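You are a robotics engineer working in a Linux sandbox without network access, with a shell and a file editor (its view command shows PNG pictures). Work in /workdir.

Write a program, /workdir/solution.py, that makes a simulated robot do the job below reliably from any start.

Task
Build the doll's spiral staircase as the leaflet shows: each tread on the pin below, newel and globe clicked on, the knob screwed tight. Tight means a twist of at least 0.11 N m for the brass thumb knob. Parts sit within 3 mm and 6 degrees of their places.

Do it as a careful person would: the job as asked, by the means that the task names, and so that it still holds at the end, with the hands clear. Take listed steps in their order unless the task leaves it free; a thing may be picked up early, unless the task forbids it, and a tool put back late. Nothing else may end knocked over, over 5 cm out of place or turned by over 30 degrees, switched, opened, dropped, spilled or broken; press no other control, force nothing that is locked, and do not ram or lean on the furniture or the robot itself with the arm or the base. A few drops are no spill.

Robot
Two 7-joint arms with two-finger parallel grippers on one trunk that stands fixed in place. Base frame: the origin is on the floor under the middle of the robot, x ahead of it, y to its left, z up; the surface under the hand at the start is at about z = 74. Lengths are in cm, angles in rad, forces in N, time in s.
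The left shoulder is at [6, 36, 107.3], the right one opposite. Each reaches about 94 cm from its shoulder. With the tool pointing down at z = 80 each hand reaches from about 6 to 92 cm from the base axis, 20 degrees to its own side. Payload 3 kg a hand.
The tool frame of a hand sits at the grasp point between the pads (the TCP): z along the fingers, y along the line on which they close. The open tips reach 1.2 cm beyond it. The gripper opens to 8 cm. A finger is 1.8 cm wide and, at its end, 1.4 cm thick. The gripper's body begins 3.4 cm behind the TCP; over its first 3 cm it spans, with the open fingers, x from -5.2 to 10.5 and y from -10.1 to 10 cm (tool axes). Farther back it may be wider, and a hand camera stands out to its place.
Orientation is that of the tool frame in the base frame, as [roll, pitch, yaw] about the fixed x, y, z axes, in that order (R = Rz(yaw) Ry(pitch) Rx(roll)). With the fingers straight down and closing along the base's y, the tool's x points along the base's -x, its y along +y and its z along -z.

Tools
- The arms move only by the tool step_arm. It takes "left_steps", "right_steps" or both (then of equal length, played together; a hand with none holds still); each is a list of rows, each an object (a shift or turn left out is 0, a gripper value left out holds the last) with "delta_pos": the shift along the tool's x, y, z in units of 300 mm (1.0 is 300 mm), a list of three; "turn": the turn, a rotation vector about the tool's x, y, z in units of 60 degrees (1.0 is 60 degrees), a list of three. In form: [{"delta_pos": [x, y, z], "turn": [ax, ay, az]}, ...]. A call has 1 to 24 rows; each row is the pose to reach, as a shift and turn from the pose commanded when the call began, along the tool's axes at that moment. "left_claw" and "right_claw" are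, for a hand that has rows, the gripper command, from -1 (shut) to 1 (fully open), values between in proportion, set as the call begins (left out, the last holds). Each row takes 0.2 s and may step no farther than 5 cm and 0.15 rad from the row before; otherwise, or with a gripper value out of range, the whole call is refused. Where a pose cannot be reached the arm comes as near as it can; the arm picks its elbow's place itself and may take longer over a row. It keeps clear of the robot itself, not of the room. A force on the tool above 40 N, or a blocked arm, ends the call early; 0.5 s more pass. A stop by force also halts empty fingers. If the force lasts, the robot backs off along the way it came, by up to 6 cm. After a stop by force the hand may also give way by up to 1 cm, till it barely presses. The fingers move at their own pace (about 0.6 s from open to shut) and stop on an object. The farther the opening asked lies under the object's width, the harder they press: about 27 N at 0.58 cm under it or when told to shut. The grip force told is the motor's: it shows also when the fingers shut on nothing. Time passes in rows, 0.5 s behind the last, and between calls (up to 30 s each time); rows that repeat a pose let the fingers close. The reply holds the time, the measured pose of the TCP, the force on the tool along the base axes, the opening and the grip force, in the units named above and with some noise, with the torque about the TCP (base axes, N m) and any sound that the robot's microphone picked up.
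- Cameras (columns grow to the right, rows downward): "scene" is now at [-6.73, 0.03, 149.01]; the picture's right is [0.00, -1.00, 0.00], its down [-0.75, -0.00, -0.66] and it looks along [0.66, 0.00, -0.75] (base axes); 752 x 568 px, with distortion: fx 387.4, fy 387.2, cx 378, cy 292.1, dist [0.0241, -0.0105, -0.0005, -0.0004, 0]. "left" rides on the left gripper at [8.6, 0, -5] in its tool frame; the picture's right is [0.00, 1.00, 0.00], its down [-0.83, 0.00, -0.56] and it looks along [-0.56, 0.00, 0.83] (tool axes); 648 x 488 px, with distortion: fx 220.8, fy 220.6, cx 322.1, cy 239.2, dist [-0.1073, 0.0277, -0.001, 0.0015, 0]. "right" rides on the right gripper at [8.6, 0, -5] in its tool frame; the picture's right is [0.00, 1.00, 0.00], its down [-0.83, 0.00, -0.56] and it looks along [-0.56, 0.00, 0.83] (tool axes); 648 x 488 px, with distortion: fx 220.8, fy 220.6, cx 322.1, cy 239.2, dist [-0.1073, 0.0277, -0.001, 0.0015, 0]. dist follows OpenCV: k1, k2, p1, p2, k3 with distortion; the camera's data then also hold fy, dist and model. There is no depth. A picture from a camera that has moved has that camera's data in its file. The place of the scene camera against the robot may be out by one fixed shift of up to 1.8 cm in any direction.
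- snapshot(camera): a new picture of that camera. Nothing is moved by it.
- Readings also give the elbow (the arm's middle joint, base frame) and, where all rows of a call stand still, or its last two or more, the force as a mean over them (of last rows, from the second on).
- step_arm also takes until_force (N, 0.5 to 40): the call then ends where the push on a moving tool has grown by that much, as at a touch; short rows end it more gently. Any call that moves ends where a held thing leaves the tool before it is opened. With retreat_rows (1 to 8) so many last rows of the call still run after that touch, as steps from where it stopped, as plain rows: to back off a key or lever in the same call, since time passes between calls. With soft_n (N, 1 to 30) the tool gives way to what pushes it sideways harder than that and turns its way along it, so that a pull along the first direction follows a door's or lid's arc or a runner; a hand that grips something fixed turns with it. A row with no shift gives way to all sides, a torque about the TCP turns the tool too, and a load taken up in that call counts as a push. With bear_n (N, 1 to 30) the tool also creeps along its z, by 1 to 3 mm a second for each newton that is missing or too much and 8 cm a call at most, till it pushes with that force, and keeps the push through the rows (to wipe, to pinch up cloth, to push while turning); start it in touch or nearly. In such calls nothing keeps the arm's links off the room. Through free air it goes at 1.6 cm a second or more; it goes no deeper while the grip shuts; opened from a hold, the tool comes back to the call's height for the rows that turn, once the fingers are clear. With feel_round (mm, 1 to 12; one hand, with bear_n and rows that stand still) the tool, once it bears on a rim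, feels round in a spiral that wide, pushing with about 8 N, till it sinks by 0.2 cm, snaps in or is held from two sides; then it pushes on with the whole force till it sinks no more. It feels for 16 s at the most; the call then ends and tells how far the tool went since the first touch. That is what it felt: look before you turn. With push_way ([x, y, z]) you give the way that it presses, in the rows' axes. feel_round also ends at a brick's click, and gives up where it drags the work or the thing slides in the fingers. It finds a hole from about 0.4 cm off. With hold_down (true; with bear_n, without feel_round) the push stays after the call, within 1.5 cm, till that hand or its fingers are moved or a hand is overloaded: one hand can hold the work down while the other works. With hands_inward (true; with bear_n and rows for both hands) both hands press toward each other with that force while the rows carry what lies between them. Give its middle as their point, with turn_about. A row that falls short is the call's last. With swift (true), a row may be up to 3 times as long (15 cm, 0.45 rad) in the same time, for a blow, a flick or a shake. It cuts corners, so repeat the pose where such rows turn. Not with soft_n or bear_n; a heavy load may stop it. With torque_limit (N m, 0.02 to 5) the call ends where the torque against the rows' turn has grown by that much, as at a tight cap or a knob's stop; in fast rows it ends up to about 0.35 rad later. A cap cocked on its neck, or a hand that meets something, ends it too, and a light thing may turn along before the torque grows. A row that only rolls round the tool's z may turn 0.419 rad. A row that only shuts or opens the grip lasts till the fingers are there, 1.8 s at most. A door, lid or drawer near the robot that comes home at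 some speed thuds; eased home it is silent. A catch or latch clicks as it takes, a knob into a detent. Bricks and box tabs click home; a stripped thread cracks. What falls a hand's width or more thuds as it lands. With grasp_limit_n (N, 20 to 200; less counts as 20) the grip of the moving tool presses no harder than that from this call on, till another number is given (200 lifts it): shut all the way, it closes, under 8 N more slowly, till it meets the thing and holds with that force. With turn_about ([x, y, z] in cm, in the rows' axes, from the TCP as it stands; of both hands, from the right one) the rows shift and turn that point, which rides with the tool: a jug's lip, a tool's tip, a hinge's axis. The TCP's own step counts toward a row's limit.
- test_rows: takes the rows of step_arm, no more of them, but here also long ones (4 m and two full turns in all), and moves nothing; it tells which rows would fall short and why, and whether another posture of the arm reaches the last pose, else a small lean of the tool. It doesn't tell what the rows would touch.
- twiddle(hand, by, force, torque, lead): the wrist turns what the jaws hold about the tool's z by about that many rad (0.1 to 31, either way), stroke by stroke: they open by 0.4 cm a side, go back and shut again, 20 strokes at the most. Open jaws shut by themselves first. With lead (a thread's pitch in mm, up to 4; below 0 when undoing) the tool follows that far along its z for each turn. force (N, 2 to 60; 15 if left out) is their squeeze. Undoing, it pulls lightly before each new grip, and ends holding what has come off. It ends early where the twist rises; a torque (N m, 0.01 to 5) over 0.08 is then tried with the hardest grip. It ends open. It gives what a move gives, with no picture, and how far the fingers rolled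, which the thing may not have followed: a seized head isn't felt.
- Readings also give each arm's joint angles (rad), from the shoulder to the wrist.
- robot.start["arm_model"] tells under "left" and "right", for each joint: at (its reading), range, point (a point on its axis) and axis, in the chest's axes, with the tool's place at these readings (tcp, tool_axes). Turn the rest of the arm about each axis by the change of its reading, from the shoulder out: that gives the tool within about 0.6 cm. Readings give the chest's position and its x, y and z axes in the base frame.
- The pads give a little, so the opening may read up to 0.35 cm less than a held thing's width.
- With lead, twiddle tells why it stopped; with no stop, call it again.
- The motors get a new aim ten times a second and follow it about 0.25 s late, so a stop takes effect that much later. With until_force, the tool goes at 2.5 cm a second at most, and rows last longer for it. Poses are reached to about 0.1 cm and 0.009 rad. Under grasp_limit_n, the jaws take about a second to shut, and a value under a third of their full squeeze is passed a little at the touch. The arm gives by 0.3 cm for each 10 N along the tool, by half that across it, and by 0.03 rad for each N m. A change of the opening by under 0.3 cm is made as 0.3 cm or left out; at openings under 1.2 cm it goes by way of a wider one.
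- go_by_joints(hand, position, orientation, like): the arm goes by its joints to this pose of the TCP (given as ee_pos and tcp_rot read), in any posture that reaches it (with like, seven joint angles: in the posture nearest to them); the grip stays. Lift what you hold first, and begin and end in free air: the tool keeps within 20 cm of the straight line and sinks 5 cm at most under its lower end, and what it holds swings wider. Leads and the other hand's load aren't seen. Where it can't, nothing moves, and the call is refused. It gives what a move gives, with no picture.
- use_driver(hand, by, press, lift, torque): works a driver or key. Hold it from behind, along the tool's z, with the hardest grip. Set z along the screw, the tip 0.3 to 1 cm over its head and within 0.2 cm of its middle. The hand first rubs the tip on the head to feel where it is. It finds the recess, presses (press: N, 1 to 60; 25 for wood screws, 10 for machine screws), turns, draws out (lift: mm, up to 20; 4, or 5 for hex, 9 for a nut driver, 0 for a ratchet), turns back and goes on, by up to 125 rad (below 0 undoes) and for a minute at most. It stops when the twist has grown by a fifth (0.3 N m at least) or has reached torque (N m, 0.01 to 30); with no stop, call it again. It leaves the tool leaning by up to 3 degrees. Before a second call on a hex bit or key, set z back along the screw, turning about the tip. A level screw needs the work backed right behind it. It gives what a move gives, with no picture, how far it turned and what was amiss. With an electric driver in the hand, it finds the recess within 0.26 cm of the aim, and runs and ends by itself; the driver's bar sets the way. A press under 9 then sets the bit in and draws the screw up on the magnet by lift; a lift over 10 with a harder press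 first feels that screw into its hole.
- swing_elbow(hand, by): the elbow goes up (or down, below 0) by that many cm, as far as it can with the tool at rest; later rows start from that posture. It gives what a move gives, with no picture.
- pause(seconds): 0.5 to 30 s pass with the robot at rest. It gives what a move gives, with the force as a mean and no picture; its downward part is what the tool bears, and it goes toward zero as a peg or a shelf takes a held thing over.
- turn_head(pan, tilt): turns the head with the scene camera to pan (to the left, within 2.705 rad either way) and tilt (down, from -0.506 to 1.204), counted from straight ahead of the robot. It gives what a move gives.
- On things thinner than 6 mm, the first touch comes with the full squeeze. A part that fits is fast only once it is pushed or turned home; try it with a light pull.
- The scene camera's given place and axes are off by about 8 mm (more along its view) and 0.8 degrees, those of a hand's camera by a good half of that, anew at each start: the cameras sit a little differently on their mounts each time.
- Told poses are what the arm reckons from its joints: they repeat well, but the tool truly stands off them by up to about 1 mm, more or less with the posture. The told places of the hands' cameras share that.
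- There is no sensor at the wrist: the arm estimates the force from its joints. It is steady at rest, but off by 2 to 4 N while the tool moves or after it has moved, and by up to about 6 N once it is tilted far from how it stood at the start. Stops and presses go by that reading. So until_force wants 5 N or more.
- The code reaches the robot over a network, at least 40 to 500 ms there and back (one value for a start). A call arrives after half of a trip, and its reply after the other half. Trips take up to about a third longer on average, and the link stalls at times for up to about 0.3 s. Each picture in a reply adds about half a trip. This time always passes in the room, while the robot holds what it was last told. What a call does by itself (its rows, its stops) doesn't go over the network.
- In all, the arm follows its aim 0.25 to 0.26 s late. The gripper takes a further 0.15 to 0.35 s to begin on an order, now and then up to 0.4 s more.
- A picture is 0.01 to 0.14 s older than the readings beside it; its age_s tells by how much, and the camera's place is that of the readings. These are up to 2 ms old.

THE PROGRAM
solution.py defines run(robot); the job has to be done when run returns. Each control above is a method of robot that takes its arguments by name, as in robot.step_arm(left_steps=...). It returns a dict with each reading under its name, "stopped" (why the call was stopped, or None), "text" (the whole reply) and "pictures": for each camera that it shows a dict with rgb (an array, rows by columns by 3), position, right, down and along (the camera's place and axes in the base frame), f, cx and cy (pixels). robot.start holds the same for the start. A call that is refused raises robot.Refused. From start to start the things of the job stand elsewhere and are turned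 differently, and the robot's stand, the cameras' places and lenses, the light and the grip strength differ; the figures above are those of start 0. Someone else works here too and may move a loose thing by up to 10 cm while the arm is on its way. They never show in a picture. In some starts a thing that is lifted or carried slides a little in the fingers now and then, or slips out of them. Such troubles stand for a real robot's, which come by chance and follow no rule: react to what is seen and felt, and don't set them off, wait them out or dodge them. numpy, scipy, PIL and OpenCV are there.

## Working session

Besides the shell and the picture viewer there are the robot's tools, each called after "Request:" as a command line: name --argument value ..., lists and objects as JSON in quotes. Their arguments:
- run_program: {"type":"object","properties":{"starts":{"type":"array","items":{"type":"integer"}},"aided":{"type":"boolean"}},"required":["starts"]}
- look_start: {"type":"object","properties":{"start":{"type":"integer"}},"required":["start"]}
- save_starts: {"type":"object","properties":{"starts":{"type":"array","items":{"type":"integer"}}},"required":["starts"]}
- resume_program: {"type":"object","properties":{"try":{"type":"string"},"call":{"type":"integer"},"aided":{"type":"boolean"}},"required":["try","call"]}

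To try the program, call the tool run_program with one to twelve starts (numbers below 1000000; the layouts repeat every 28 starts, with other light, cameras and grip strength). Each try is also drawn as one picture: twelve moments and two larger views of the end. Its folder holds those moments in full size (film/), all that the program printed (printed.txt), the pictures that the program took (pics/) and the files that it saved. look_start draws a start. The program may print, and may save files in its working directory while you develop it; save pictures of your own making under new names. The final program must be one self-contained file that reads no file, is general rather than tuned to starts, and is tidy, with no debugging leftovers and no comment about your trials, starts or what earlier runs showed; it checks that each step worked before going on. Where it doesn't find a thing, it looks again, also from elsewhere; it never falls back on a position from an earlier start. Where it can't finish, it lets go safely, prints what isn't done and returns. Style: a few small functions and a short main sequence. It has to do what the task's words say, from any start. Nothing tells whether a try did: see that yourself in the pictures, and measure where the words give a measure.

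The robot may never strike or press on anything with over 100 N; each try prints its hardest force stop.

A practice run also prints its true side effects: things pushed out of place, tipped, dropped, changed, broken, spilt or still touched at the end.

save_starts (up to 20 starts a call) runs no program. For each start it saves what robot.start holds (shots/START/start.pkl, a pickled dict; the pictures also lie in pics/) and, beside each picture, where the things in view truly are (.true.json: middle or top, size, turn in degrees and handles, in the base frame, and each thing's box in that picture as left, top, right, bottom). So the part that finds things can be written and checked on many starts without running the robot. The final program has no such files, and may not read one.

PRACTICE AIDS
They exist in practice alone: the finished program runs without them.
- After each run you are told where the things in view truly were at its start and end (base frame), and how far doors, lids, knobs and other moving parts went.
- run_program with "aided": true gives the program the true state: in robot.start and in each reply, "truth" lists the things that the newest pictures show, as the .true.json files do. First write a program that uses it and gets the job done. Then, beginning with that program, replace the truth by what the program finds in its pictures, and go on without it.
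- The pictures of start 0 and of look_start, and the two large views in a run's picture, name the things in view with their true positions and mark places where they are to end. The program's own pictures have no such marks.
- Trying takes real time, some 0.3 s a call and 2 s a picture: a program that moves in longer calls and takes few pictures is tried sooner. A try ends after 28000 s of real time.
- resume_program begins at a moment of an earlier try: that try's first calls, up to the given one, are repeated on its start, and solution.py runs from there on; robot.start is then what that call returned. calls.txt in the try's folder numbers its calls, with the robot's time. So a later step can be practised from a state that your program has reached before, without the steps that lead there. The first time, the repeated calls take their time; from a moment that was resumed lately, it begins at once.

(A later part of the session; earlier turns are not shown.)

```bash
cd /workdir; cat src/p8_plan.py; cat src/p9_hands.py
```

```text
# ---------------------------------------------------------------- choosing a grasp

LOOK_HEIGHT = 7.0
CLICKING, FASTENED = (NEWEL, GLOBE), (NEWEL, GLOBE, KNOB)
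# Scores of a grasp: about the gap round the hand in cm, and up to 1 more for reach to spare.
FAIR, SCANT, AMPLE = 0.9, 1.2, 2.1


class Grasp:
    """Where the tool sits on a part, how wide the part is there, and how unwelcome that hold is."""

    def __init__(self, kind, site, tilt, back, width, cost):
        self.pose = site @ tool((0, 0, 0), 0, tilt) @ shift(z=-back)
        self.kind, self.tilt, self.width, self.cost = kind, tilt, width, cost
        self.opening = width + 1.7


def rail_grasps(degrees):
    site = about("z", degrees) @ shift(RAIL_RADIUS - 0.05, 0, rail_height(min(degrees, 30)) - 0.1)
    return [Grasp("rail", site @ about("z", facing), tilt, 0.0, 0.36, abs(tilt - 35) / 150)
            for facing in (-90, 90) for tilt in (-55, -45, -30, -15, 0, 15, 30, 45, 55, 65)]


def hub_grasps(degrees):
    square = [Grasp("hub", about("z", degrees + facing) @ shift(z=1.1), tilt, 0.6, 1.84, 0.8)
              for facing in (0, 180) for tilt in range(-60, 61, 20)]
    return square + [Grasp("hub", about("z", degrees + facing) @ shift(z=1.4), tilt, 0.6, 1.84, 1.2 + abs(tilt) / 200)
                     for facing in range(30, 360, 30) if facing != 180 for tilt in (-25, 0, 25, 45)]


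def waist_grasps(width, *holds, tilts=range(-90, 91, 15)):
    """Grasps across a turned part; each hold is a height on its axis and how far short of that the tool stays."""
    return [Grasp("waist", shift(z=height), tilt, back, width, min(abs(tilt) / 50, 0.6 + abs(tilt) / 150) + back / 2)
            for tilt in tilts for height, back in holds]


GRASPS = {TREAD: rail_grasps(22.5) + hub_grasps(15),
          LANDING: rail_grasps(22.5) + rail_grasps(37.5) + hub_grasps(30),
          TOPIARY: waist_grasps(2.36, (2.9, 0), (2.9, 0.7)),
          NEWEL: waist_grasps(1.22, (4.1, 0), (4.1, 0.8)),
          GLOBE: waist_grasps(1.74, (0.95, 0.5), (0.95, 0.8)) + waist_grasps(1.74, (0.35, 0.95), tilts=(-67, -60, 75))
          + [Grasp("ball", shift(z=0.92) @ about("y", 90) @ about("z", angle), 0, 0.8, 1.78, 1.7)
             for angle in range(15, 360, 30)],
          COLLAR: waist_grasps(1.76, (1.0, 0.5), (1.0, 0.8), (1.5, 0.4)),
          KNOB: waist_grasps(2.42, (0.85, 0.55), (1.15, 0.78))
          + [Grasp("waist", shift(z=2.0), tilt, 0.05, 2.42, 1.2) for tilt in (-25, 35, 42)]}
GRASPS = {model: sorted(grasps, key=lambda grasp: grasp.cost) for model, grasps in GRASPS.items()}


def backed(at, distance):
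    """A tool's pose drawn between up and back, the way that open fingers slide off a part."""
    return moved(at, distance * unit(UP - at[2, 1] * at[:3, 1] - 0.5 * at[:3, 2]))


def ease(room, arm, thing, grasp, at, rise=0.0):
    """How roomy a grasp is on a part at a pose, and that pose, turned as suits best if the part is round.

    The hand must also be free while it lifts the part by `rise`.
    """
    key = (arm, thing, grasp, at.tobytes(), rise, *room.things)
    if key in room.known:
        return room.known[key]
    options = at @ np.array([about("z", angle) for angle in range(0, 360, 10 if thing.model.round else 360)])
    tools = options @ grasp.pose
    others = room.among(other for other in room.things if other is not thing)
    stages = [backed(t, height) for height in (0, 3, LOOK_HEIGHT) for t in tools]
    stages += [moved(t, height * UP) for height in np.arange(rise, 2, -4) for t in tools]
    margins = others.margins(arm, stages, grasp.opening, Thing(thing.model, at))
    margins = np.reshape(margins, (2, -1, len(options)))
    # A hand that draws back from a place need not get all the way up.
    margins[1, 2] += 2 * (rise > 0)
    gap, spare = margins.min(1)
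    score = np.minimum(gap, 1.5) + np.minimum(spare, 6) / 6 + 0.05 * np.minimum(gap, 3) + 0.01 * np.minimum(spare, 15)
    score -= 0.04 * max(-arm.side * at[1, 3] - 13, 0)
    score[(gap < 0.35) | (spare < 0.5)] = -np.inf
    room.known[key] = score.max(), options[score.argmax()]
    return room.known[key]


class Plan:
    """One arm taking one part from its start to a target."""

    def __init__(self, score, arm, thing, grasp, start, place, target):
        self.score, self.arm, self.thing, self.grasp = score, arm, thing, grasp
        self.start, self.place, self.target = start, place, target


def score_of(plan):
    return plan.score if plan else -np.inf


class Place:
    """Where on the floor a part is to go, the pin, ring or rod that guides it there, and the grasps that suit."""

    def __init__(self, room, model, seat, guide=None, allowed=lambda grasp: True):
        self.room, self.model, self.seat, self.guide = room, model, seat, guide
        self.grasps = list(filter(allowed, GRASPS[model]))
        self.rise = carry(guide.pose, guide.model.points)[:, 2].max() - seat[2, 3] if guide else 0.0

    @property
    def pose(self):
        return self.room.floor @ self.seat

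    def loose(self):
        """The parts that could go here."""
        return [thing for thing in self.room.things if thing.model is self.model and not thing.placed]

    def is_filled(self):
        """Whether a part sits here; a loose one that only has to rest here then counts as placed."""
        for thing in self.room.things:
            distance, angle = apart(thing.pose, self.pose)
            seated = distance < 0.45 and (lean(thing.pose) if self.model.round else angle) < 5
            if thing.model is self.model and (thing.placed if self.model in FASTENED else seated):
                thing.placed = True
                return True
        return False

    def on_the_way(self):
        """Rough poses of a part that was lost on its way down into this place."""
        return [self.pose @ shift(z=height) @ about("z", angle) for height in np.arange(0, self.rise, 0.8)
                for angle in ((0,) if self.model.round else (0, -12, 12))]

    def plan(self, things):
        """The roomiest way to bring one of some like parts here, if there is any."""
        best = None
        for grasp, arm in itertools.product(self.grasps, self.room.arms):
            if best and best.score > 2.5 - grasp.cost:
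                break
            for thing in things:
                at_start, start = ease(self.room, arm, thing, grasp, thing.pose, self.room.threaded(thing.pose))
                if 0.9 * at_start + 0.28 - grasp.cost > score_of(best):
                    at_target, target = ease(self.room, arm, things[0], grasp, self.pose, self.rise + 1)
                    score = 0.8 * min(at_start, at_target) + 0.1 * (at_start + at_target) - grasp.cost
                    score -= 0.4 * self.room.setbacks.count((arm, grasp))
                    if score > score_of(best):
                        best = Plan(score, arm, thing, grasp, start, self, target)
        return best


def standing_places(room, model, count):
    """Upright poses for a part at some well-spaced spots on the mat, the emptiest first."""
    spots = carry(room.floor, [(x, y, MAT_HEIGHT - FLOOR_HEIGHT) for x in (-15.5, -11, -6, 0)
                               for y in range(-30, 31, 3) if x < -15 or abs(y) > 17])
    loads = [arm.load for arm in room.arms]
    taken = np.concatenate([room.fixtures(), room.pegs] + [thing.cloud for thing in room.things if thing not in loads])
    space = cKDTree(taken[:, :2]).query(spots[:, :2])[0]
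    chosen = []
    for index in np.argsort(-np.minimum(space, 13) + 0.03 * np.abs(spots[:, 1] - room.floor[1, 3])):
        spaced = all(np.linalg.norm(spots[index] - spot) > 10 for spot in chosen)
        if spaced and space[index] > (3.5 if model.round else 5.5):
            chosen.append(spots[index])
    return [pose(spot) @ about("z", angle) @ shift(*-model.middle[:2])
            for spot in chosen[:count] for angle in range(0, 360, 45)]


def plan_to(room, things, at):
    """A way to bring one of some like parts to a pose on the mat."""
    return Place(room, things[0].model, inverse(room.floor) @ at).plan(things)


def plan_stopover(room, things, onward, count=4):
    """A way to stand one of some like parts on the mat, at a spot that `onward` scores well."""
    model, best = things[0].model, None
    spots = [(onward(Thing(model, at)), at) for at in standing_places(room, model, count)[::8 if model.round else 1]]
    for score, at in sorted(spots, key=lambda spot: -spot[0])[:8]:
        if score <= score_of(best):
            break
        plan = plan_to(room, things, at)
        if plan:
            plan.score = min(plan.score + 0.5, score)
            best = max(best, plan, key=score_of)
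    return best


def plan_way(room, things, place):
    """The best way to bring one of some like parts to a place: directly, or by a stopover on the mat."""
    direct = place.plan(things)
    if score_of(direct) > FAIR:
        return direct
    stopover = plan_stopover(room, things, lambda thing: score_of(place.plan([thing])))
    return stopover if score_of(stopover) > score_of(direct) + 0.3 else direct


def best_grasp(room, thing, at, grasps, rise=0.0, ample=2.5):
    """The score of the roomiest grasp on a part at a pose, or of an ample one, and the tool's pose for it."""
    best = -1.0, None
    for grasp, arm in itertools.product(grasps, room.arms):
        if best[0] < min(ample, 2.5 - grasp.cost):
            score, turned = ease(room, arm, thing, grasp, at, rise)
            best = (score - grasp.cost, turned @ grasp.pose) if score - grasp.cost > best[0] else best
    return best


def access(room, thing):
    """How roomy it will be to pick a part up once the staircase stands, up to a score that is ample."""
    grasps, ample = [grasp for grasp in GRASPS[thing.model] if grasp.cost < 0.9], AMPLE - 0.5 * thing.model.round
    return min(best_grasp(room.among(room.finished), thing, thing.pose, grasps, 0, ample)[0], ample)


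def hand_gap(hands, thing):
    """How far a part is from a hand on its way down to some poses."""
    stages = [backed(hand, height) for hand in hands for height in (0, 3, LOOK_HEIGHT)]
    return box_gaps(stages, BODY + finger_boxes(4), thing.cloud).min(initial=3)


def plan_aside(room, thing, hands=()):
    """A way to move a part to a spot where it will be easy to get at, and clear of some poses of a hand."""
    def roomy(stood):
        return access(room, stood) if hand_gap(hands, stood) > 2 and access(room, stood) > SCANT + 0.2 else -np.inf

    return plan_stopover(room, [thing], roomy, 6)


def plan_clearing(room, place):
    """A way to move aside a loose part that badly hampers the hand, at a place or at the part that goes there."""
    bare = room.among(thing for thing in room.things if thing.placed)
    for thing in place.loose():
        direct = Place(bare, place.model, place.seat, place.guide, place.grasps.__contains__).plan([thing])
        ends = [(thing, place.pose, [direct.grasp] if direct else place.grasps, place.rise + 1),
                (thing, thing.pose, [direct.grasp] if direct else GRASPS[thing.model])]
        ideal = [best_grasp(bare, *end) for end in ends]
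        cramped = [hand for end, (score, hand) in zip(ends, ideal)
                   if best_grasp(room, *end, ample=SCANT)[0] < min(score - 0.4, SCANT)]
        others = [other for other in room.things if not other.placed and other is not thing]
        for other in sorted(others, key=lambda other: hand_gap(cramped, other)):
            if hand_gap(cramped, other) < 1.5:
                plan = plan_aside(room, other, [hand for _, hand in ideal if hand is not None])
                if plan:
                    return plan
    return None


def plan_roll(room, thing):
    """A way to lay a fallen part on its side at a roomier spot, its top toward the robot, to be stood up from there."""
    lying = [at @ about("y", min(lean(thing.pose), 95)) for at in standing_places(room, thing.model, 2)]
    plans = [plan_to(room, [thing], next(grounded(room, thing.model, at))) for at in lying if at[0, 2] < -0.5]
    return max(plans, key=score_of, default=None)


def plan_rescue(room, place):
    """A way to move aside a part that is needed late and that the staircase would shut in."""
    for thing in room.things:
        late = thing.model in (LANDING, COLLAR, KNOB) and thing.model is not place.model and not thing.placed
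        if late and access(room, thing) < SCANT:
            aside = plan_aside(room, thing)
            if score_of(aside) > access(room, thing) + 0.6:
                return aside
    return None


def choose(room, place):
    """The next move toward filling a place; of like parts, those that will be hard to get at go first."""
    loose = place.loose()
    if not loose:
        raise Trouble(f"no loose {place.model.name} is in sight")
    room.known.clear()
    threaded = [thing for thing in loose if room.threaded(thing.pose)]
    plan = threaded and plan_way(room, threaded, place) or plan_rescue(room, place)
    if plan:
        return plan
    for low, high in ((-1, SCANT), (SCANT, AMPLE), (AMPLE, np.inf)):
        things = [thing for thing in loose if low <= access(room, thing) < high]
        if things and score_of(plan) < FAIR:
            plan = max(plan, plan_way(room, things, place), key=score_of)
    if score_of(plan) < FAIR:
        plan = plan_clearing(room, place) or plan
    if not plan and place.model.round and lean(loose[0].pose) > 60:
        plan = plan_roll(room, loose[0])
    if not plan:
        raise Trouble(f"the fingers cannot get at the {place.model.name}")
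    return plan


# ---------------------------------------------------------------- handling a part

# What to try where a part catches: shifts at the tip of its guide, turns at the pin of the tread below.
SHIFTS = [np.eye(4)] * 2 + [pose(at) for radius in (0.1, 0.2) for at in polar(radius, np.arange(0, 360, 90))]
TURNS = (0, 0, -1.5, 1.5, -3, 3)
TIGHT, LEAD = 0.16, 0.1


def refit(views, thing):
    """Updates the pose of a part at rest, which the last view must still show."""
    model = thing.model
    tilt = 0.2 if lean(thing.pose) > 1 else FIXED if model.round else 0.04
    spin = tilt if model.round else max(tilt, 0.15)
    at, _ = fit(views, model, thing.pose, ((0.4, 0.4, 0.1), (tilt, tilt, spin)))
    if fit(views[-1:], model, at, (0.05, 0.01), (2,))[1] < GOOD_FIT - 0.05:
        raise Trouble(f"the {model.name} is not where it should be")
    thing.pose = at


def slips(arm):
    """Ways in which the held part may have moved between the pads: a rough change, its slack, and a handicap."""
    def turned(axis, angles):
        return [inverse(arm.held) @ about(axis, angle) @ arm.held for angle in angles]

    model, swung = arm.load.model, turned("y", (0, -6, 6, -14, 14, -24, 24, -36, 36, -50, 50))
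    if not model.round:
        rocked = turned("x", (-6, 6)) + turned("z", (-6, 6))
        return [(np.eye(4), (0.45, 0.005), 0)] + [(at, (0.45, 0.15), 0) for at in rocked + swung]
    # One camera hardly tells how far off a turned part is, so only a change that shows clearly counts.
< truncated lines 305-306 >
...0.1, 0.4), rock), 0.07 + 0.1 * abs(z)) for z in (-0.8, -0.4, 0, 0.4, 0.8)]
    tipped = [(at, (0.25, (0.03, 0.15, FIXED)), 0.18) for at in swung if model not in SMALL]
    return [(np.eye(4), ((0.01, 0.1, 0.02), rock), 0)] + slid + tipped


def measure_hold(arm, views=None):
    """Updates the pose of the held part in the tool's frame, and tells if the pictures show it."""
    views, found = [view.from_tool(arm.held) for view in views or [arm.view()]], []
    for guess, slack, handicap in slips(arm):
        change, quality = fit(views, arm.load.model, guess, slack, WIDE)
        found.append((quality - handicap - min(0.005 * apart(change, np.eye(4))[1], 0.12), change, quality))
    _, change, quality = max(found, key=lambda entry: entry[0])
    if quality > 0.2:
        arm.held = arm.held @ change
    return quality > 0.2


def side_look(room, arm, thing, facings):
    """A picture of a part from as near to one of some directions as the hand can get."""
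    for height, angle, facing in itertools.product((6, 9), (0, -25, 25, -45, 45), facings):
        goal = tool(thing.middle + height * UP, facing + angle)
        if np.min(room.margins(arm, [goal], arm.opening)) > 1 and room.reach(arm, goal):
            return [arm.view()]
    return []


def take(room, plan):
    """Picks a part up, after looks at it from above and from close by, unless these show it to lie otherwise."""
    arm, thing, grasp, start = plan.arm, plan.thing, plan.grasp, plan.start
    room.park(arm.other)
    arm.wide = grasp.opening
    arm.grip(arm.wide)
    sides = [[90], [180], [270]] if thing.model is GLOBE else [[90, 270]] if thing.model.round else []
    views = [view for side in sides for view in side_look(room, arm, thing, heading(start @ grasp.pose) + np.array(side))]
    for height in (LOOK_HEIGHT, 3.0):
        room.travel(arm, backed(start @ grasp.pose, height))
        views.append(arm.view())
        before = thing.pose
        if thing.model in SMALL and not room.threaded(before):
            thing.pose, _ = best_fit(room, views, thing.model, [before])
        refit(views, thing)
        start = thing.pose @ inverse(before) @ start
        if apart(start, plan.start)[1] > 15:
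            return False
    if arm.glide(start @ grasp.pose, 0.6, until_force=9)["stopped"]:
        raise Trouble(f"the fingers met something on the way to the {thing.model.name}")
    held = inverse(arm.pose) @ start
    arm.grip(0)
    if not max(grasp.width - 0.6, EMPTY) < arm.opening < grasp.width + 0.4:
        raise Trouble(f"the fingers missed the {thing.model.name}")
    arm.load, arm.held = thing, held
    lift(room, arm)
    return True


def lift(room, arm):
    """Raises the held part off whatever it stands or is threaded on."""
    height = max(3.0, room.threaded(arm.pose @ arm.held) + 1.5)
    if arm.glide(moved(arm.pose, height * UP), 0.8, until_force=15)["stopped"]:
        raise Trouble(f"the {arm.load.model.name} does not come up freely")


def let_go(arm):
    """Opens the fingers, draws them back and finds where the part has come to rest."""
    thing, start, views = arm.load, arm.pose, []
    thing.pose, arm.load = start @ arm.held, None
    arm.grip(arm.wide)
    for height in (3.0, LOOK_HEIGHT):
        arm.glide(backed(start, height), 1.0)
        views.append(arm.view())
    return views


def look_at_guide(room, arm, place, target):
    """Measures the hold and the guide in the same pictures, from either side; gives the target corrected."""
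    views = []
    for side in (-1, 1):
        offsets = ([polar(3, side * angle, place.rise + 0.8) for angle in (90, 45, 135)] if place.model.round else
                   [polar(3.7, 22 + side * angle, place.rise - 1.5) for angle in (54, 90, 120)])
        stands = [arm.to_hold(target @ pose(offset)) for offset in offsets]
        gaps, spare = room.margins(arm, stands, arm.opening)
        if any(room.reach(arm, stand) for stand in itertools.compress(stands, (gaps > 0.5) & (spare > 0.5))):
            views.append(arm.view())
    if not views:
        room.travel(arm, arm.to_hold(target, place.rise + 3))
        views.append(arm.view())
    if not measure_hold(arm, views):
        raise Trouble(f"the {place.model.name} does not show in the fingers")
    target, guide = room.track_floor(views) @ target, room.floor @ place.guide.pose
    slack = ((0.3, 0.3, 0.05) if len(views) > 1 else 0.05, FIXED)
    at, quality = fit(views, place.guide.model, guide, slack)
    return moved(target, (at - guide)[:3, 3] * [1, 1, 0] * (quality > GOOD_FIT))


def lower(arm, target, top, bottom, nudges):
    """Lowers the held part from one height over its target to another; where it catches, tries beside that."""
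    for nudge in nudges:
        if not arm.glide(arm.to_hold(target @ nudge, top), 0.6, until_force=8)["stopped"]:
            arm.glide(arm.to_hold(target @ nudge, bottom - 0.15), 0.25, until_force=6)
        measure_hold(arm)
        if arm.height_over(target) < bottom + min(0.33, (top - bottom) / 4):
            return
        arm.glide(moved(arm.pose, 1.2 * UP), 0.6)
        measure_hold(arm)
    raise Trouble(f"the {arm.load.model.name} does not go down into its place")


def pin_bearing(room, place):
    """How far round from a tread's seat the pin below stands, since each tread tips a little in its play."""
    stairs = [thing.pose for thing in room.things if thing.placed and thing.model is TREAD]
    if not stairs:
        return 0.0
    x, y, _ = (inverse(place.pose) @ max(stairs, key=lambda at: at[2, 3]))[:3, :3] @ (BOSS + RISE * UP)
    return np.clip(np.degrees(np.arctan2(y, x)), -3, 3)


def press(arm, force, rows=2, **options):
    """Bears straight down with the held part."""
    return arm.follow([arm.pose] * rows, bear_n=force, push_way=(-arm.pose[2, :3]).tolist(), **options)


def feel_in(arm, target, rise):
    """Lowers a small held part onto the rod, which stands `rise` high; where it rests on the tip, feels round."""
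    def is_down(height):
        offset = (arm.pose @ arm.held - target)[:3, 3]
        return np.hypot(*offset[:2]) < 0.4 and offset[2] < height

    for _ in range(3):
        if not arm.glide(arm.to_hold(target, rise + 0.5), 0.6, until_force=8)["stopped"]:
            arm.glide(arm.to_hold(target, -0.15), 0.25, until_force=6)
        measure_hold(arm)
        if is_down(min(rise - 0.35, 0.35)):
            return
        sank = "sank" in (press(arm, 8, feel_round=4)["stopped"] or "")
        measure_hold(arm)
        if sank and is_down(min(rise + 0.1, 0.45)):
            return
        arm.glide(moved(arm.pose, 1.2 * UP), 0.6)
        measure_hold(arm)
    raise Trouble(f"the {arm.load.model.name} does not find its way on")


def click(arm):
    """Pushes the held part straight down, and tells if it has snapped on."""
    for force in (15, 26, 30):
        if "snap" not in arm.heard:
            press(arm, force, 8)
    return "snap" in arm.heard


def start_thread(arm, target, rise):
    """Sets the held knob on the rod and turns it until a light pull no longer lifts it."""
    for attempt in range(3):
        feel_in(arm, target @ about("z", 50 * attempt), rise)
        knob = arm.pose @ arm.held
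        arm.follow([arm.to_hold(knob @ about("z", -angle)) for angle in range(8, 65 + 50 * attempt, 8)])
        if arm.glide(moved(arm.pose, 0.7 * UP), 0.15, until_force=7)["stopped"]:
            return
    raise Trouble("the knob does not take to its thread")


def thread_on(room, arm, place, target):
    """Slides a held tread down the rod and onto the pin of the one below."""
    lower(arm, target, place.rise + 0.5, place.rise - 1.7, SHIFTS)
    bearing = pin_bearing(room, place)
    lower(arm, target, 1.3, 0, [about("z", bearing + angle) for angle in TURNS])
    arm.glide(arm.to_hold(target), 0.25, until_force=6)


def put(room, plan):
    """Brings the held part down its guide into its place, makes it fast if it is of that kind, and lets go."""
    arm, thing, place, model = plan.arm, plan.thing, plan.place, plan.thing.model
    target, top = look_at_guide(room, arm, place, plan.target), place.rise + 0.5
    way = [arm.to_hold(target, height) for height in np.linspace(0, top, 8)]
    if np.min(room.margins(arm, way, arm.wide, with_load=False)) < 0.1:
        raise Trouble(f"the {model.name} sits too far askew in the fingers")
    room.travel(arm, arm.to_hold(target, top + 0.7))
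    arm.heard = ""
    if model is KNOB:
        start_thread(arm, target, place.rise)
    elif model is COLLAR:
        feel_in(arm, target, place.rise)
    elif model.round:
        lower(arm, target, top, 0, SHIFTS)
    else:
        thread_on(room, arm, place, target)
    # A part that is held from the side is only set on its pin; it is taken again from above for the click.
    thing.placed = model is KNOB or model in CLICKING and lean(arm.pose) > 140 and click(arm)
    views = let_go(arm)
    if not thing.placed:
        thing.pose = moved(target, max((thing.pose - target)[2, 3], 0) * UP)
        refit(views, thing)
    if not place.is_filled():
        raise Trouble(f"the {model.name} does not sit right yet")


def set_down(room, arm, *wanted):
    """Puts the held part on the mat: where it is wanted, else upright on a free spot, else as it hangs."""
    model = arm.load.model
    upright = standing_places(room, model, 12)
    hanging = (next(grounded(room, model, at @ tool(model.middle, 0) @ arm.held)) for at in upright)
    for target in itertools.chain(wanted, upright, hanging):
        roomy = np.min(room.margins(arm, [arm.to_hold(target, 0.5)], arm.wide, with_load=False)) > 0.2
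        if roomy and room.reach(arm, arm.to_hold(target, 2.0)):
            measure_hold(arm)
            arm.glide(arm.to_hold(target, -0.3), 0.25, until_force=6)
            thing, views = arm.load, let_go(arm)
            thing.pose = target
            return refit(views, thing)
    raise Trouble(f"no room to set the {model.name} down")


def screw_tight(room):
    """Turns the knob down its thread until the twist has risen to the tight mark."""
    knob, grasp = next(thing for thing in room.things if thing.model is KNOB), GRASPS[KNOB][0]
    over = pose(knob.pose[:3, 3] + 2 * UP) @ about("z", 180) @ grasp.pose
    arm = max(room.arms, key=lambda arm: min(room.margins(arm, [over], grasp.opening)[1][0], 4) - room.is_parked(arm))
    room.park(arm.other)
    arm.wide = grasp.opening
    arm.grip(arm.wide)
    # The wrist starts from the middle of its range.
    room.travel(arm, over @ about("z", arm.side * np.degrees(arm.postures(over)[0, 6] - arm.limits[6].mean())))
    for _ in range(6):
        at = pose(knob.pose[:3, 3]) @ about("z", heading(arm.pose)) @ grasp.pose
        if arm.glide(at, 0.6, until_force=9)["stopped"]:
            raise Trouble("the fingers met something on the way to the knob")
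        reply = arm.call("twiddle", hand=arm.hand, by=13, torque=TIGHT, lead=10 * LEAD)
        knob.pose = moved(knob.pose, -LEAD * float(reply.get("fingers rolled", 0)) / (2 * np.pi) * UP)
        if reply["stopped"]:
            break
    arm.grip(arm.wide)
    arm.glide(moved(arm.pose, 3 * UP), 1.0)
    if "torque asked" not in (reply["stopped"] or "") or room.threaded(knob.pose) < 0.5:
        raise Trouble("the knob is not screwed down tight")


# ---------------------------------------------------------------- the job

def places(room):
    """The leaflet's steps, in its order."""
    def upright(grasp):
        return abs(grasp.tilt) <= 30

    def on_rod(model, height, angle=0, allowed=lambda grasp: True):
        tip = Thing(rod_tip(np.clip(ROD_LENGTH - height, 1, 6)), rod @ shift(z=ROD_LENGTH))
        return Place(room, model, rod @ shift(z=height) @ about("z", angle), tip, allowed)

    ring, pin, rod = (pose(foot) for foot in (RING_FOOT, NEWEL_FOOT, ROD_FOOT))
    yield Place(room, TOPIARY, ring, Thing(RING, ring), lambda grasp: abs(grasp.tilt) <= 75)
    yield Place(room, NEWEL, pin, Thing(PIN, pin), upright)
    yield Place(room, GLOBE, pin @ shift(z=6.3), Thing(NEWEL, pin))
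    for step, model in enumerate([TREAD] * 11 + [LANDING]):
        yield on_rod(model, RISE * step, 180 + STEP_TURN * step, lambda grasp: grasp.kind == "rail")
    yield on_rod(COLLAR, 12 * RISE)
    yield on_rod(KNOB, ROD_LENGTH - 0.25, 0, lambda grasp: grasp.tilt == 0)


def free_hand(room, arm):
    """Gets a hand empty and clear, setting down what it still holds."""
    with contextlib.suppress(Trouble):
        arm.follow([arm.pose])
        if arm.load:
            lift(room, arm)
            set_down(room, arm)
    if arm.load:
        arm.glide(moved(arm.pose, (TABLE_Z - arm.pose[2, 3]) * UP), 0.5, until_force=6)
        let_go(arm)
    if room.margins(arm, [arm.pose], arm.opening)[0][0] < 1:
        arm.grip(max(arm.opening, arm.wide))
        arm.glide(backed(arm.pose, 5), 1.0)


def fill(room, place):
    """Does one step of the leaflet, starting afresh from a look round whenever something goes wrong."""
    in_doubt, room.setbacks = False, []
    for _ in range(20):
        plan = None
        try:
            if in_doubt:
                for arm in room.arms:
                    free_hand(room, arm)
                look_again(room, place)
                in_doubt = False
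            if place.is_filled():
                return
            plan = choose(room, place)
            if not take(room, plan):
                continue
            if plan.place is place:
                return put(room, plan)
            set_down(room, plan.arm, plan.target)
        except Trouble as trouble:
            print(f"{trouble}; looking again")
            in_doubt = True
            room.setbacks.append(plan and (plan.arm, plan.grasp))
            if len(room.setbacks) > 6:
                break
    raise Trouble(f"the {place.model.name} could not be put in its place")


def tighten(room):
    for _ in range(3):
        try:
            return screw_tight(room)
        except Trouble as trouble:
            print(f"{trouble}; trying again")
            for arm in room.arms:
                free_hand(room, arm)
    raise Trouble("the knob could not be screwed tight")


def run(robot):
    room = Room(robot)
    try:
        get_bearings(room)
        steps = list(places(room))
        room.finished = [Thing(place.model, place.pose) for place in steps]
        for place in steps:
            fill(room, place)
        tighten(room)
        print("The staircase stands and its knob is tight.")
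    except Trouble as trouble:
        missing = {model.name: count - sum(thing.placed and thing.model is model for thing in room.things)
                   for model, count in KIT.items()}
        print(f"Not done: {trouble}. The knob is not tight; not in place:", {k: n for k, n in missing.items() if n})
    for arm in room.arms if room.floor is not None else ():
        with contextlib.suppress(Trouble):
            free_hand(room, arm)
            room.park(arm)
```

```bash
cd /workdir; cat src/p1_geometry.py src/p3_floor.py; cat dev/fp.py dev/st.py dev/devhooks.py dev/main.py dev/ed.py
```

```text
"""Builds the doll's spiral staircase in the order of its leaflet.

Lengths are in cm. A pose is a 4 x 4 matrix in the robot's base frame. The
chequered floor calibrates the hand cameras; every part is then found by fitting
a model of its outline to pictures, on the table, in the hand and in its place.
"""
import contextlib
import copy
import itertools

import cv2
import numpy as np
from scipy.optimize import least_squares
from scipy.spatial import ConvexHull, cKDTree
from scipy.spatial.transform import Rotation

UP = np.array([0.0, 0.0, 1.0])
HANDS = ("left", "right")


class Trouble(Exception):
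    """A step did not work out."""


# ---------------------------------------------------------------- geometry

def unit(v):
    v = np.asarray(v, float)
    return v / np.maximum(np.linalg.norm(v, axis=-1, keepdims=True), 1e-12)


def pose(at=(0, 0, 0), axes=np.eye(3)):
    matrix = np.eye(4)
    matrix[:3, :3], matrix[:3, 3] = axes, at
    return matrix


def turn(vector):
    return Rotation.from_rotvec(vector).as_matrix()


def turn_vector(axes):
    return Rotation.from_matrix(axes).as_rotvec()


def about(axis, degrees):
    """The pose that turns about the x, y or z axis."""
    return pose(axes=turn(np.radians(degrees) * np.eye(3)["xyz".index(axis)]))


def shift(x=0.0, y=0.0, z=0.0):
    return pose((x, y, z))


def inverse(matrix):
    return pose(-matrix[:3, :3].T @ matrix[:3, 3], matrix[:3, :3].T)


def carry(matrix, points):
    return np.asarray(points, float) @ matrix[:3, :3].T + matrix[:3, 3]


def polar(radius, degrees, z=0.0):
    angle = np.radians(degrees)
    return np.stack(np.broadcast_arrays(radius * np.cos(angle), radius * np.sin(angle), z), -1)


def heading(matrix):
    return np.degrees(np.arctan2(matrix[1, 0], matrix[0, 0]))


def lean(matrix):
    return np.degrees(np.arccos(np.clip(matrix[2, 2], -1, 1)))


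def wrap(degrees):
    return (degrees + 180) % 360 - 180


def apart(a, b):
    """Distance and angle (degrees) between two poses."""
    angle = np.linalg.norm(turn_vector(a[:3, :3].T @ b[:3, :3]))
    return np.linalg.norm(a[:3, 3] - b[:3, 3]), np.degrees(angle)


def moved(matrix, by):
    return pose(matrix[:3, 3] + by, matrix[:3, :3])


def turn_onto(old, new):
    """The least turn that takes one direction to another."""
    return Rotation.align_vectors([new], [old])[0].as_matrix()


def tool(at, facing, tilt=0.0):
    """A tool pointing down, its camera toward `facing` and raised by `tilt` degrees."""
    return pose(at) @ about("z", facing) @ about("y", -tilt) @ about("x", 180)


# ---------------------------------------------------------------- the chequered floor

SQUARE = np.array([2.3125, 2.5])
FLOOR_HEIGHT = 2.3


def chequer(points):
    """+1 on a light square, -1 on a dark one, 0 beside the floor."""
    cells = np.floor(points / SQUARE)
    return np.where(np.all((cells >= -4) & (cells < 4), -1), 1 - 2 * (cells.sum(-1) % 2), 0)


def spot_floor(view, table_z):
    """How well the chequers show in a picture (0 to 1), and their rough pose."""
    step, half, reach = 0.4, np.array([48.0, 56.0]), 13.2
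    middle = shift(65, 0, table_z + FLOOR_HEIGHT)
    light = np.log(plan_view(view, view.rgb.mean(2), middle, half, step) + 20)
    light = np.tanh(4 * (light - cv2.GaussianBlur(light, (0, 0), 2.5 / step)))
    line = np.arange(-reach, reach + step / 2, step)
    grid = np.stack(np.meshgrid(line, line, indexing="ij"), -1)
    best = (0.0, None)
    for yaw in range(-90, 90, 3):
        pattern = chequer(grid @ about("z", yaw)[:2, :2]).astype(np.float32)
        match = cv2.matchTemplate(light, pattern, cv2.TM_CCORR) / np.abs(pattern).sum()
        if match.max() > best[0]:
            at = np.array(np.unravel_index(match.argmax(), match.shape)) * step + reach - half
            best = (match.max(), middle @ shift(*at) @ about("z", yaw))
    return best


def chequer_corners(view, floor):
    """The corners seen near their expected places: on the floor, and in the picture."""
    step, half, size, slack = 0.05, 10.0, 12, 18
    flat = plan_view(view, view.rgb.mean(2), floor, (half, half), step)
    signs = np.sign(np.arange(-size, size + 1, dtype=np.float32))
    corners, seen = [], []
    for cell in itertools.product(range(-3, 4), repeat=2):
        row, col = np.rint((cell * SQUARE + half) / step).astype(int)
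        span = size + slack
        patch = flat[row - span:row + span + 1, col - span:col + span + 1]
        match = cv2.matchTemplate(patch, np.outer(signs, signs), cv2.TM_CCOEFF_NORMED)
        _, top, _, at = cv2.minMaxLoc(match * (-1) ** (sum(cell) % 2))
        if top > 0.82:
            guess = np.float32([[[col + at[0] - slack, row + at[1] - slack]]])
            exact = cv2.cornerSubPix(flat, guess, (8, 8), (-1, -1), (3, 30, 0.01))[0, 0]
            corners.append([*(cell * SQUARE), 0])
            seen.append([*(exact[::-1] * step - half), 0])
    return np.reshape(corners, (-1, 3)), view.project(carry(floor, np.reshape(seen, (-1, 3))))


def spot_pads(views):
    """Where the point between the open pads lies in the frame of that hand's camera."""
    views = [view.from_tool() for view in views]
    for view in views:
        view.opening = None
    at, _ = fit(views, PADS, np.eye(4), (0.5, FIXED), WIDE)
    return carry(inverse(views[0].camera), at[:3, 3])


def calibrate(views, table_z):
    """The pose of the floor's middle and each hand camera's mounting error."""
    spotted = [(view, *spot_floor(view, table_z)) for view in views]
    rough = max(spotted, key=lambda entry: entry[1])[2]
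    guesses = {view: floor if abs(heading(inverse(rough) @ floor)) < 90 else floor @ about("z", 180)
               for view, score, floor in spotted if score > 0.3 and apart(floor, rough)[0] < 2.2}

    def unpack(x):
        return rough @ pose(x[:3]) @ about("z", x[3]), dict(zip(HANDS, x[4:].reshape(2, 6)))

    def misfit(x):
        floor, mounts = unpack(x)
        errors = [(view.correct(mounts[view.hand]).project(carry(floor, corners)) - pixels).ravel()
                  for view, corners, pixels in seen]
        errors += [300 * (carry(view.correct(mounts[view.hand]).camera, at) - view.tool[:3, 3]) for view, at in pads]
        return np.concatenate(errors + [x[4:] / np.tile([0.5] * 3 + [0.01] * 3, 2)])

    x, pads = np.zeros(16), []
    for _ in range(3):
        seen = [(view, *chequer_corners(view, floor)) for view, floor in guesses.items()]
        seen = [entry for entry in seen if len(entry[1]) >= 12]
        if any(sum(entry[0].hand == hand for entry in seen) < 3 for hand in HANDS):
            raise Trouble("the chequered floor does not show well enough")
        x = least_squares(misfit, x, loss="soft_l1", f_scale=0.5, x_scale="jac").x
        floor, mounts = unpack(x)
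        guesses = {view.correct(mounts[view.hand]): floor for view in views}
        own = [[view for view in views if view.hand == hand] for hand in HANDS]
        pads = [(some[0], spot_pads(some)) for some in own]
    if np.median(np.abs(misfit(x))) > 0.8:
        raise Trouble("the pictures of the chequered floor disagree")
    return floor, mounts


def floor_near(views, floor):
    """The floor's pose as calibrated views show it near a guess; None if too few of its corners show."""
    seen = [(view, *chequer_corners(view, floor)) for view in views]
    seen = [(corners, view.on_level(pixels, floor[2, 3])) for view, corners, pixels in seen if len(corners) >= 6]
    if sum(len(corners) for corners, _ in seen) < 16:
        return None
    corners, spots = map(np.concatenate, zip(*seen))

    def slid(x):
        return floor @ shift(*x[:2]) @ about("z", x[2])

    return slid(least_squares(lambda x: (carry(slid(x), corners) - spots).ravel(), np.zeros(3),
                              loss="soft_l1", f_scale=0.05).x)


def colour_cast(views, floor):
    """The tint of the floor's dark squares, as a camera sees them."""
    middles = (np.array(list(np.ndindex(8, 8))) - 3.5) * SQUARE
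    dark = carry(floor, np.c_[middles, np.zeros(64)][chequer(middles) < 0])
    seen = np.concatenate([sample(view.rgb, view.project(dark)[None])[0][in_sight(view, dark)] for view in views])
    return np.median((seen + 1) / (seen[:, 1:2] + 1), 0)


"""find_parts on the recorded survey: python fp.py RUN..."""
import sys;sys.path.insert(0,'/workdir/dev')
from st import *
def pics(run):
    P=sorted((f for f in glob.glob(rundir(run)+'/pics/*.png') if '/000_' not in f),key=lambda f:int(f.split('/')[-1].split('_')[0]))
    return [f for f in P if 'scene' not in f]
def surveyed(run):
    D,(floor,m)=pickle.load(open(rundir(run)+'/views.pkl','rb'));room=state(run,-1);V=[]
    for d,f in zip(D,pics(run)):
        assert d['hand'] in f
        V.append(mkview(dict(d,rgb=cv2.imread(f)[...,::-1],cast=room.arms[HANDS.index(d['hand'])].cast),run).correct(m[d['hand']]))
    return room,V
if __name__=='__main__':
  import sol
  for run in sys.argv[1:]:
    room,V=surveyed(run);old=room.things;room.things=[];t0=time.time()
    find_parts(room,V)
    s=int(run.split('start')[1])%28;T={}
    for f in glob.glob(f'/workdir/shots/{s}/pics/*.true.json'):
        for t in json.load(open(f))['things']: T[(t['name'],tuple(t['centre']))]=t
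    T=[Thing(MODELS[t['name']],true_pose(t)) for t in T.values() if t['name'] in MODELS]
    out=[]
    for t in room.things:
        c=[u for u in (T if t.model is not GLOBE else old) if u.model is t.model]
        e=min([np.linalg.norm((u.middle-t.middle)[:2]) for u in c],default=-1)
        vs=sorted([v for v in V if in_sight(v,t.middle[None])[0]],key=lambda v:np.linalg.norm(v.eye-t.middle))[:7]
        q=fit(vs,t.model,t.pose,(.02,.002),(2,))[1]
        if t.model is not TREAD or e>.3 or lean(t.pose)>3: out.append(f'{t.model.name[:3]} e{e:.2f} L{lean(t.pose):.0f} q{q:.2f}')
    print(run,'lacks',[m.name for m in KIT if room.lacks(m)],' | '.join(out),round(time.time()-t0),flush=True)
import sys;sys.path.insert(0,'/workdir/dev')
from notes import *
NAMES={m.name:m for m in KIT}
class R: pass
def state(run,call=None):
    fs=sorted(glob.glob(rundir(run)+'/state*.pkl'));f=fs[-1] if call is None else rundir(run)+'/state%03d.pkl'%call if call>=0 else fs[0]
    st=pickle.load(open(f,'rb'));r=R();r.start=dict(pickle.load(open('/workdir/shots/0/start.pkl','rb')),arm_model=st['model']);room=Room(r);room.floor=st['floor']
    for a,(m,c) in zip(room.arms,st['arms']): a.mount,a.cast=m,c;a.pose=room.parking(a)
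    room.things=[Thing(NAMES[n],p,pl) for n,p,pl in st['things']]
    room.finished=[Thing(p.model,p.pose) for p in places(room)]
    return room
def show(p): return f'{p.score:.1f}{p.arm.hand[0]}{p.grasp.tilt}'+('h' if p.grasp.kind=='hub' else '') if p else 'NONE'
import pickle,time,os,inspect
np.set_printoptions(precision=3,suppress=True,linewidth=200)
NOTE=[0];SPY=[None];SAVED=set()
_bal=View.balance
def _balance(self,cast): self.cast=cast;return _bal(self,cast)
View.balance=_balance
_vinit=View.__init__
def _init(self,*a,**k):
    _vinit(self,*a,**k);self.key=SPY[0].calls if SPY[0] else 0
View.__init__=_init
def _dump(v): return dict(key=v.key,hand=v.hand,tool=v.tool,opening=v.opening,focus=v.focus,centre=v.centre,dist=v.dist,camera=v.camera,told=v.told,cast=v.cast)
def rpy(at):
    h=heading(at);return np.r_[unit(np.cross(UP,at[:3,2]))[:2]*lean(at),h].round(1)
def note(tag,views,model,at,quality,guess=None,**more):
    NOTE[0]+=1
    pickle.dump(dict(tag=tag,views=[_dump(v) for v in views],model=model.name,at=at,quality=quality,guess=guess,**more),open(f'note{NOTE[0]:03d}.pkl','wb'))
    d='' if guess is None else f'd {(at[:3,3]-guess[:3,3]).round(2)} {np.degrees(turn_vector(at[:3,:3]@guess[:3,:3].T)).round(1)}'
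    print(f'[{NOTE[0]}] c{SPY[0].calls} {tag} {model.name} '+('' if tag=='hold' else f'at {at[:3,3].round(2)} {rpy(at)} ')+f'{d} q {quality:.2f}',*[f'{k} {v}' for k,v in more.items()])
_fit=fit
def fit(views,model,guess,*a,**k):
    at,q=_fit(views,model,guess,*a,**k)
    if len(views)<=4 and a[1:]!=((2,),) and inspect.stack(0)[1].function not in QUIET: note(inspect.stack(0)[1].function,views,model,at,q,guess)
    return at,q
QUIET={'setup','confirm','best_fit'}
_tinit=Trouble.__init__
def _trouble(self,*a): _tinit(self,*a);print('   TROUBLE c%d'%SPY[0].calls,*a);LOG.append('c%d %s'%(SPY[0].calls,a[0]))
Trouble.__init__=_trouble
class Spy:
    def __init__(s,robot): s._r=robot;s.start=robot.start;s.Refused=robot.Refused;s.calls=0;s.time=robot.start.get('time_s');s.truth={};s.last=None;SPY[0]=s
    def __getattr__(s,name):
        f=getattr(s._r,name)
        def g(**k):
            s.calls+=1
            try: r=f(**k)
            except s.Refused as e: s.calls-=1;print('   REFUSED',s.calls,name,e);LOG.append('c%d refused %s'%(s.calls,name));raise
            if name=='go_by_joints': print('   SWING',s.calls,'off',np.round(np.array(r[k['hand']+'_joint angles'])-k['like'],2),'q2 %.2f'%k['like'][1],'dt %.1f'%(r['time_s']-s.time))
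            s.time=r.get('time_s',s.time);s.last=r
            for t in r.get('truth') or []: s.truth[(t['name'],tuple(t['centre']))]=t
            if 'left_joint angles' in r: open('joints.txt','a').write(repr([s.calls]+[[r[h+k] for k in ('_ee_pos','_tcp_rot','_joint angles','_force')] for h in HANDS])+'\n')
            if r.get('stopped'): print('   STOP',s.calls,name,r['stopped'][:24] if 'as much as was asked' in r['stopped'] else r['stopped'][:200])
            snd=[l for l in r['text'].split('\n') if 'sound' in l.lower() or 'heard' in l.lower()]
            if snd: print('   SOUND',s.calls,snd)
            return r
        return g
MODELS={m.name:m for m in (TREAD,LANDING,NEWEL,GLOBE,TOPIARY,COLLAR,KNOB)}
def state_key(r): return '%.1f_%.0f'%(r['time_s'],r['left_ee_pos'][1])
def save_state(room,**more):
    r=room.robot;r.readings=r.pause(seconds=0.5)
    st=dict(floor=room.floor,arms=[(a.mount,a.cast) for a in room.arms],things=[(t.model.name,t.pose,t.placed) for t in room.things],calls=r.calls,pegs=room.pegs,model=r.start['arm_model'],more=more,note=NOTE[0])
    os.makedirs('/workdir/states',exist_ok=True)
    pickle.dump(st,open('/workdir/states/%s.pkl'%state_key(r.readings),'wb'));pickle.dump(st,open('state%03d.pkl'%r.calls,'wb'));print('STATE call',r.calls,'time',r.time)
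def load_state(robot):
    t=robot.start['time_s'];f='/workdir/states/%s.pkl'%state_key(robot.start)
    if t==0 or not os.path.exists(f): return None,None
    st=pickle.load(open(f,'rb'));robot.start=dict(robot.start,arm_model=st['model']);robot.calls=st['calls'];NOTE[0]=st['note']
    room=Room(robot);room.floor=st['floor'];room.pegs=st.get('pegs',room.pegs)
    for a,(m,c) in zip(room.arms,st['arms']): a.mount,a.cast=m,c
    room.things=[Thing(MODELS[n],p,pl) for n,p,pl in st['things']]
    return room,st['more']
QUIET|={'spot_pads'}
_choose=choose
def choose(room,place):
    t=time.time();p=_choose(room,place)
    print(f'PLAN c{room.robot.calls} {place.model.name} z{place.pose[2,3]-room.floor[2,3]:.1f} {"" if p.place is place else "STOPOVER "+p.thing.model.name+" "}{p.arm.hand} {p.grasp.kind} {p.grasp.tilt} score {p.score:.2f} from {p.thing.pose[:3,3].round(1)} lean {lean(p.thing.pose):.0f} ({time.time()-t:.0f}s)')
    return p
_stock=take_stock
def take_stock(room,*a,**k):
    _stock(room,*a,**k)
    print('STOCK c%d'%room.robot.calls,'lacks',[m.name for m in KIT if room.lacks(m)],' '.join(f'{t.model.name[:3]}{t.middle.round(1).tolist()}'+(f'L{lean(t.pose):.0f}' if lean(t.pose)>3 else '') for t in room.things if not t.placed))
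_run=run;_gb=get_bearings
def get_bearings(room):
    if room.floor is None: _gb(room);save_state(room);print('floor',room.floor[:3,3],heading(room.floor))
def run(robot):
    global Room
    robot=Spy(robot);room,more=load_state(robot)
    if room: Room=lambda r:room
    _run(robot);summary()
LOG=[]
def summary():
    print('SUMMARY t',SPY[0].time,'calls',SPY[0].calls,'|',' | '.join(LOG))
QUIET|={'best_attitude','best_of','<listcomp>'}
_cal=calibrate
def calibrate(views,z):
    r=_cal(views,z);pickle.dump(([_dump(v) for v in views],r),open('views.pkl','wb'));return r
QUIET|={'measure_hold'}
_mh=measure_hold
def measure_hold(arm,views=None):
    views=views or [arm.view()];before=arm.held;ok=_mh(arm,views);vs=[v.from_tool() for v in views]
    w=arm.pose@arm.held
    note('hold',vs,arm.load.model,arm.held,_fit(vs,arm.load.model,arm.held,(.02,.002),(2,))[1],before,w=(w[:3,3]-FLOOR[0][:3,3]).round(2).tolist()+rpy(w).tolist(),g=arm.opening)
    return ok
FLOOR=[None];_fill=fill
def fill(room,place):
    FLOOR[0]=room.floor;c=room.robot.calls;_fill(room,place)
    if room.robot.calls>c: save_state(room)
_call=Arm.call
def _armcall(self,control,**k):
    r=_call(self,control,**k)
    if control=='twiddle' or 'feel_round' in k: print('   FELT',self.robot.calls,[l for l in r['text'].split('\n') if l.startswith(('fingers','strokes','the '))],self.pose[:3,3],self.opening)
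    return r
Arm.call=_armcall
_refit=refit
def refit(room,views,thing):
    before=thing.pose
    try: return _refit(room,views,thing)
    finally:
        if thing.model in SMALL: note('refit',views,thing.model,thing.pose,_fit(views[-1:],thing.model,thing.pose,(.05,.01),(2,))[1],before)
_tf=Room.track_floor
def _track(self,views,guess=None):
    before=self.floor;c=_tf(self,views,guess);FLOOR[0]=self.floor
    if apart(before,self.floor)[0]>.2 or apart(before,self.floor)[1]>.5: print('   FLOOR c%d'%self.robot.calls,self.floor[:2,3].round(2),round(heading(self.floor),1))
    return c
Room.track_floor=_track
def sub(f,a,b):
    f='/workdir/src/'+f+'.py';s=open(f).read();assert s.count(a)==1,(f,a,s.count(a));open(f,'w').write(s.replace(a,b))
def between(f,a,b,new):
    f='/workdir/src/'+f+'.py';s=open(f).read();i=s.index(a);j=s.index(b,i);open(f,'w').write(s[:i]+new+s[j:])
```

```bash
cd /workdir; grep -n "refit" dev/devhooks.py dev/main.py; wc -l dev/main.py dev/devhooks.py; cat dev/build.py; cat src/p5_fit.py | sed -n 1,60p; ls runs | tr '\n' ' '
```

```text
dev/main.py:43:_refit=refit
dev/main.py:44:def refit(room,views,thing):
dev/main.py:46:    try: return _refit(room,views,thing)
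dev/main.py:48:        if thing.model in SMALL: note('refit',views,thing.model,thing.pose,_fit(views[-1:],thing.model,thing.pose,(.05,.01),(2,))[1],before)
  54 dev/main.py
  59 dev/devhooks.py
 113 total
import glob,sys
def source(*extra):
    s=''.join(open(f).read() for f in sorted(glob.glob('/workdir/src/p*.py')))
    for e in extra: s+='\n\n'+open(e if e.startswith('/') else '/workdir/dev/'+e).read()
    return s
if __name__=='__main__':
    s=source(*sys.argv[1:]).rstrip()+'\n';compile(s,'solution','exec')
    open('/workdir/solution.py','w').write(s)
# ---------------------------------------------------------------- fitting a model to pictures

FIXED, WIDE, GOOD_FIT = 1e-4, (8, 6, 4, 3, 2, 2), 0.26


def likeness(rgb, colour):
    """How much white-balanced pixels look like a colour, from 0 to 1."""
    mean, spread = COLOURS[colour]
    logs = np.log(rgb + 3)
    red, blue = logs[..., 0] - logs[..., 1], logs[..., 2] - logs[..., 1]
    return np.exp(-0.5 * (((red - mean[0]) / spread[0]) ** 2 + ((blue - mean[1]) / spread[1]) ** 2))


def finger_boxes(opening):
    """Middle and half size, in the tool's frame, of each finger's tip and root."""
    return [box for side in (-1, 1) for box in (((0, side * (opening / 2 + 0.7), 0.1), (0.95, 0.7, 1.1)),
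                                                ((0, side * (opening / 2 + 1.8), -2.3), (1.05, 1.2, 1.3)))]


def in_sight(view, points):
    """Which points lie in the picture and are not hidden by the hand that took it."""
    seen = view.inside(view.project(points), 4)
    to_tool = inverse(view.tool)
    eye = carry(to_tool, view.eye)
    slope = 1 / (carry(to_tool, points) - eye + 1e-9)
    fingers = [] if view.opening is None else finger_boxes(view.opening)
    for middle, half in fingers + [((0, 0, -13.4), (2.0, 30, 10))]:
        faces = [(np.array(middle) + sign * (np.array(half) + 0.12) - eye) * slope for sign in (-1, 1)]
        enters, leaves = np.minimum(*faces).max(-1), np.maximum(*faces).min(-1)
        seen &= (enters > leaves) | (enters > 1) | (leaves < 0)
    return seen


def outline(view, model, at):
    """Points on the model's visible colour edges, their outward directions and their colours."""
    zoom, spacing = 3, 1.5
    pixels = [view.project(carry(at, corners)) for corners, _ in model.pieces]
    low = np.concatenate(pixels).min(0) - 3
    size = np.minimum(np.concatenate(pixels).max(0) + 3 - low, 500)
    canvas = np.zeros(np.ceil(size[::-1] * zoom).astype(int), np.uint8)
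    points, normals, inks = [], [], []
    order = range(len(pixels)) if carry(inverse(at), view.eye)[2] > 0 else reversed(range(len(pixels)))
    for index in order:
        (corners, colour), flat = model.pieces[index], pixels[index]
        ink = list(COLOURS).index(colour) + 1
        hull = cv2.convexHull(np.float32(flat), returnPoints=False)[:, 0]
        cv2.fillConvexPoly(canvas, np.int32((flat[hull] - low) * zoom * 8), ink, shift=3)
        following = np.roll(hull, -1)
        sides = flat[following] - flat[hull]
        ends = np.cumsum(np.linalg.norm(sides, axis=1))
        along = np.arange(0.5, min(ends[-1], 1500), spacing)
        side = np.searchsorted(ends, along)
        back = ((ends[side] - along) / np.linalg.norm(sides[side], axis=1))[:, None]
        points.append(corners[following[side]] * (1 - back) + corners[hull[side]] * back)
        normals.append(unit(sides[side] @ [[0, -1], [1, 0]]))
        inks.append(np.full(len(side), ink))
    points, normals, inks = (np.concatenate(a) for a in (points, normals, inks))
    spots = view.project(carry(at, points))

    def ink_at(offset):
003_start5 004_start0 005_start0 006_start0 007_start10 007_start3 007_start5 007_start7 008_start10 008_start14 008_start17 008_start21 008_start3 008_start5 009_start0 010_start0 011_start0 012_start0 013_start0 014_start0 015_start0 016_start0 017_start0 018_start0 019_start0 020_start0 021_start17 022_start0 023_start0 024_start0 025_start0 026_start0 027_start0 028_start31 028_start33 028_start35 028_start38 029_start0 030_start17 031_start40 031_start42 031_start48 031_start51 031_start53 031_start58 031_start59 031_start63 032_start68 032_start70 032_start73 032_start76 032_start79 032_start81 032_start86 032_start87 
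```

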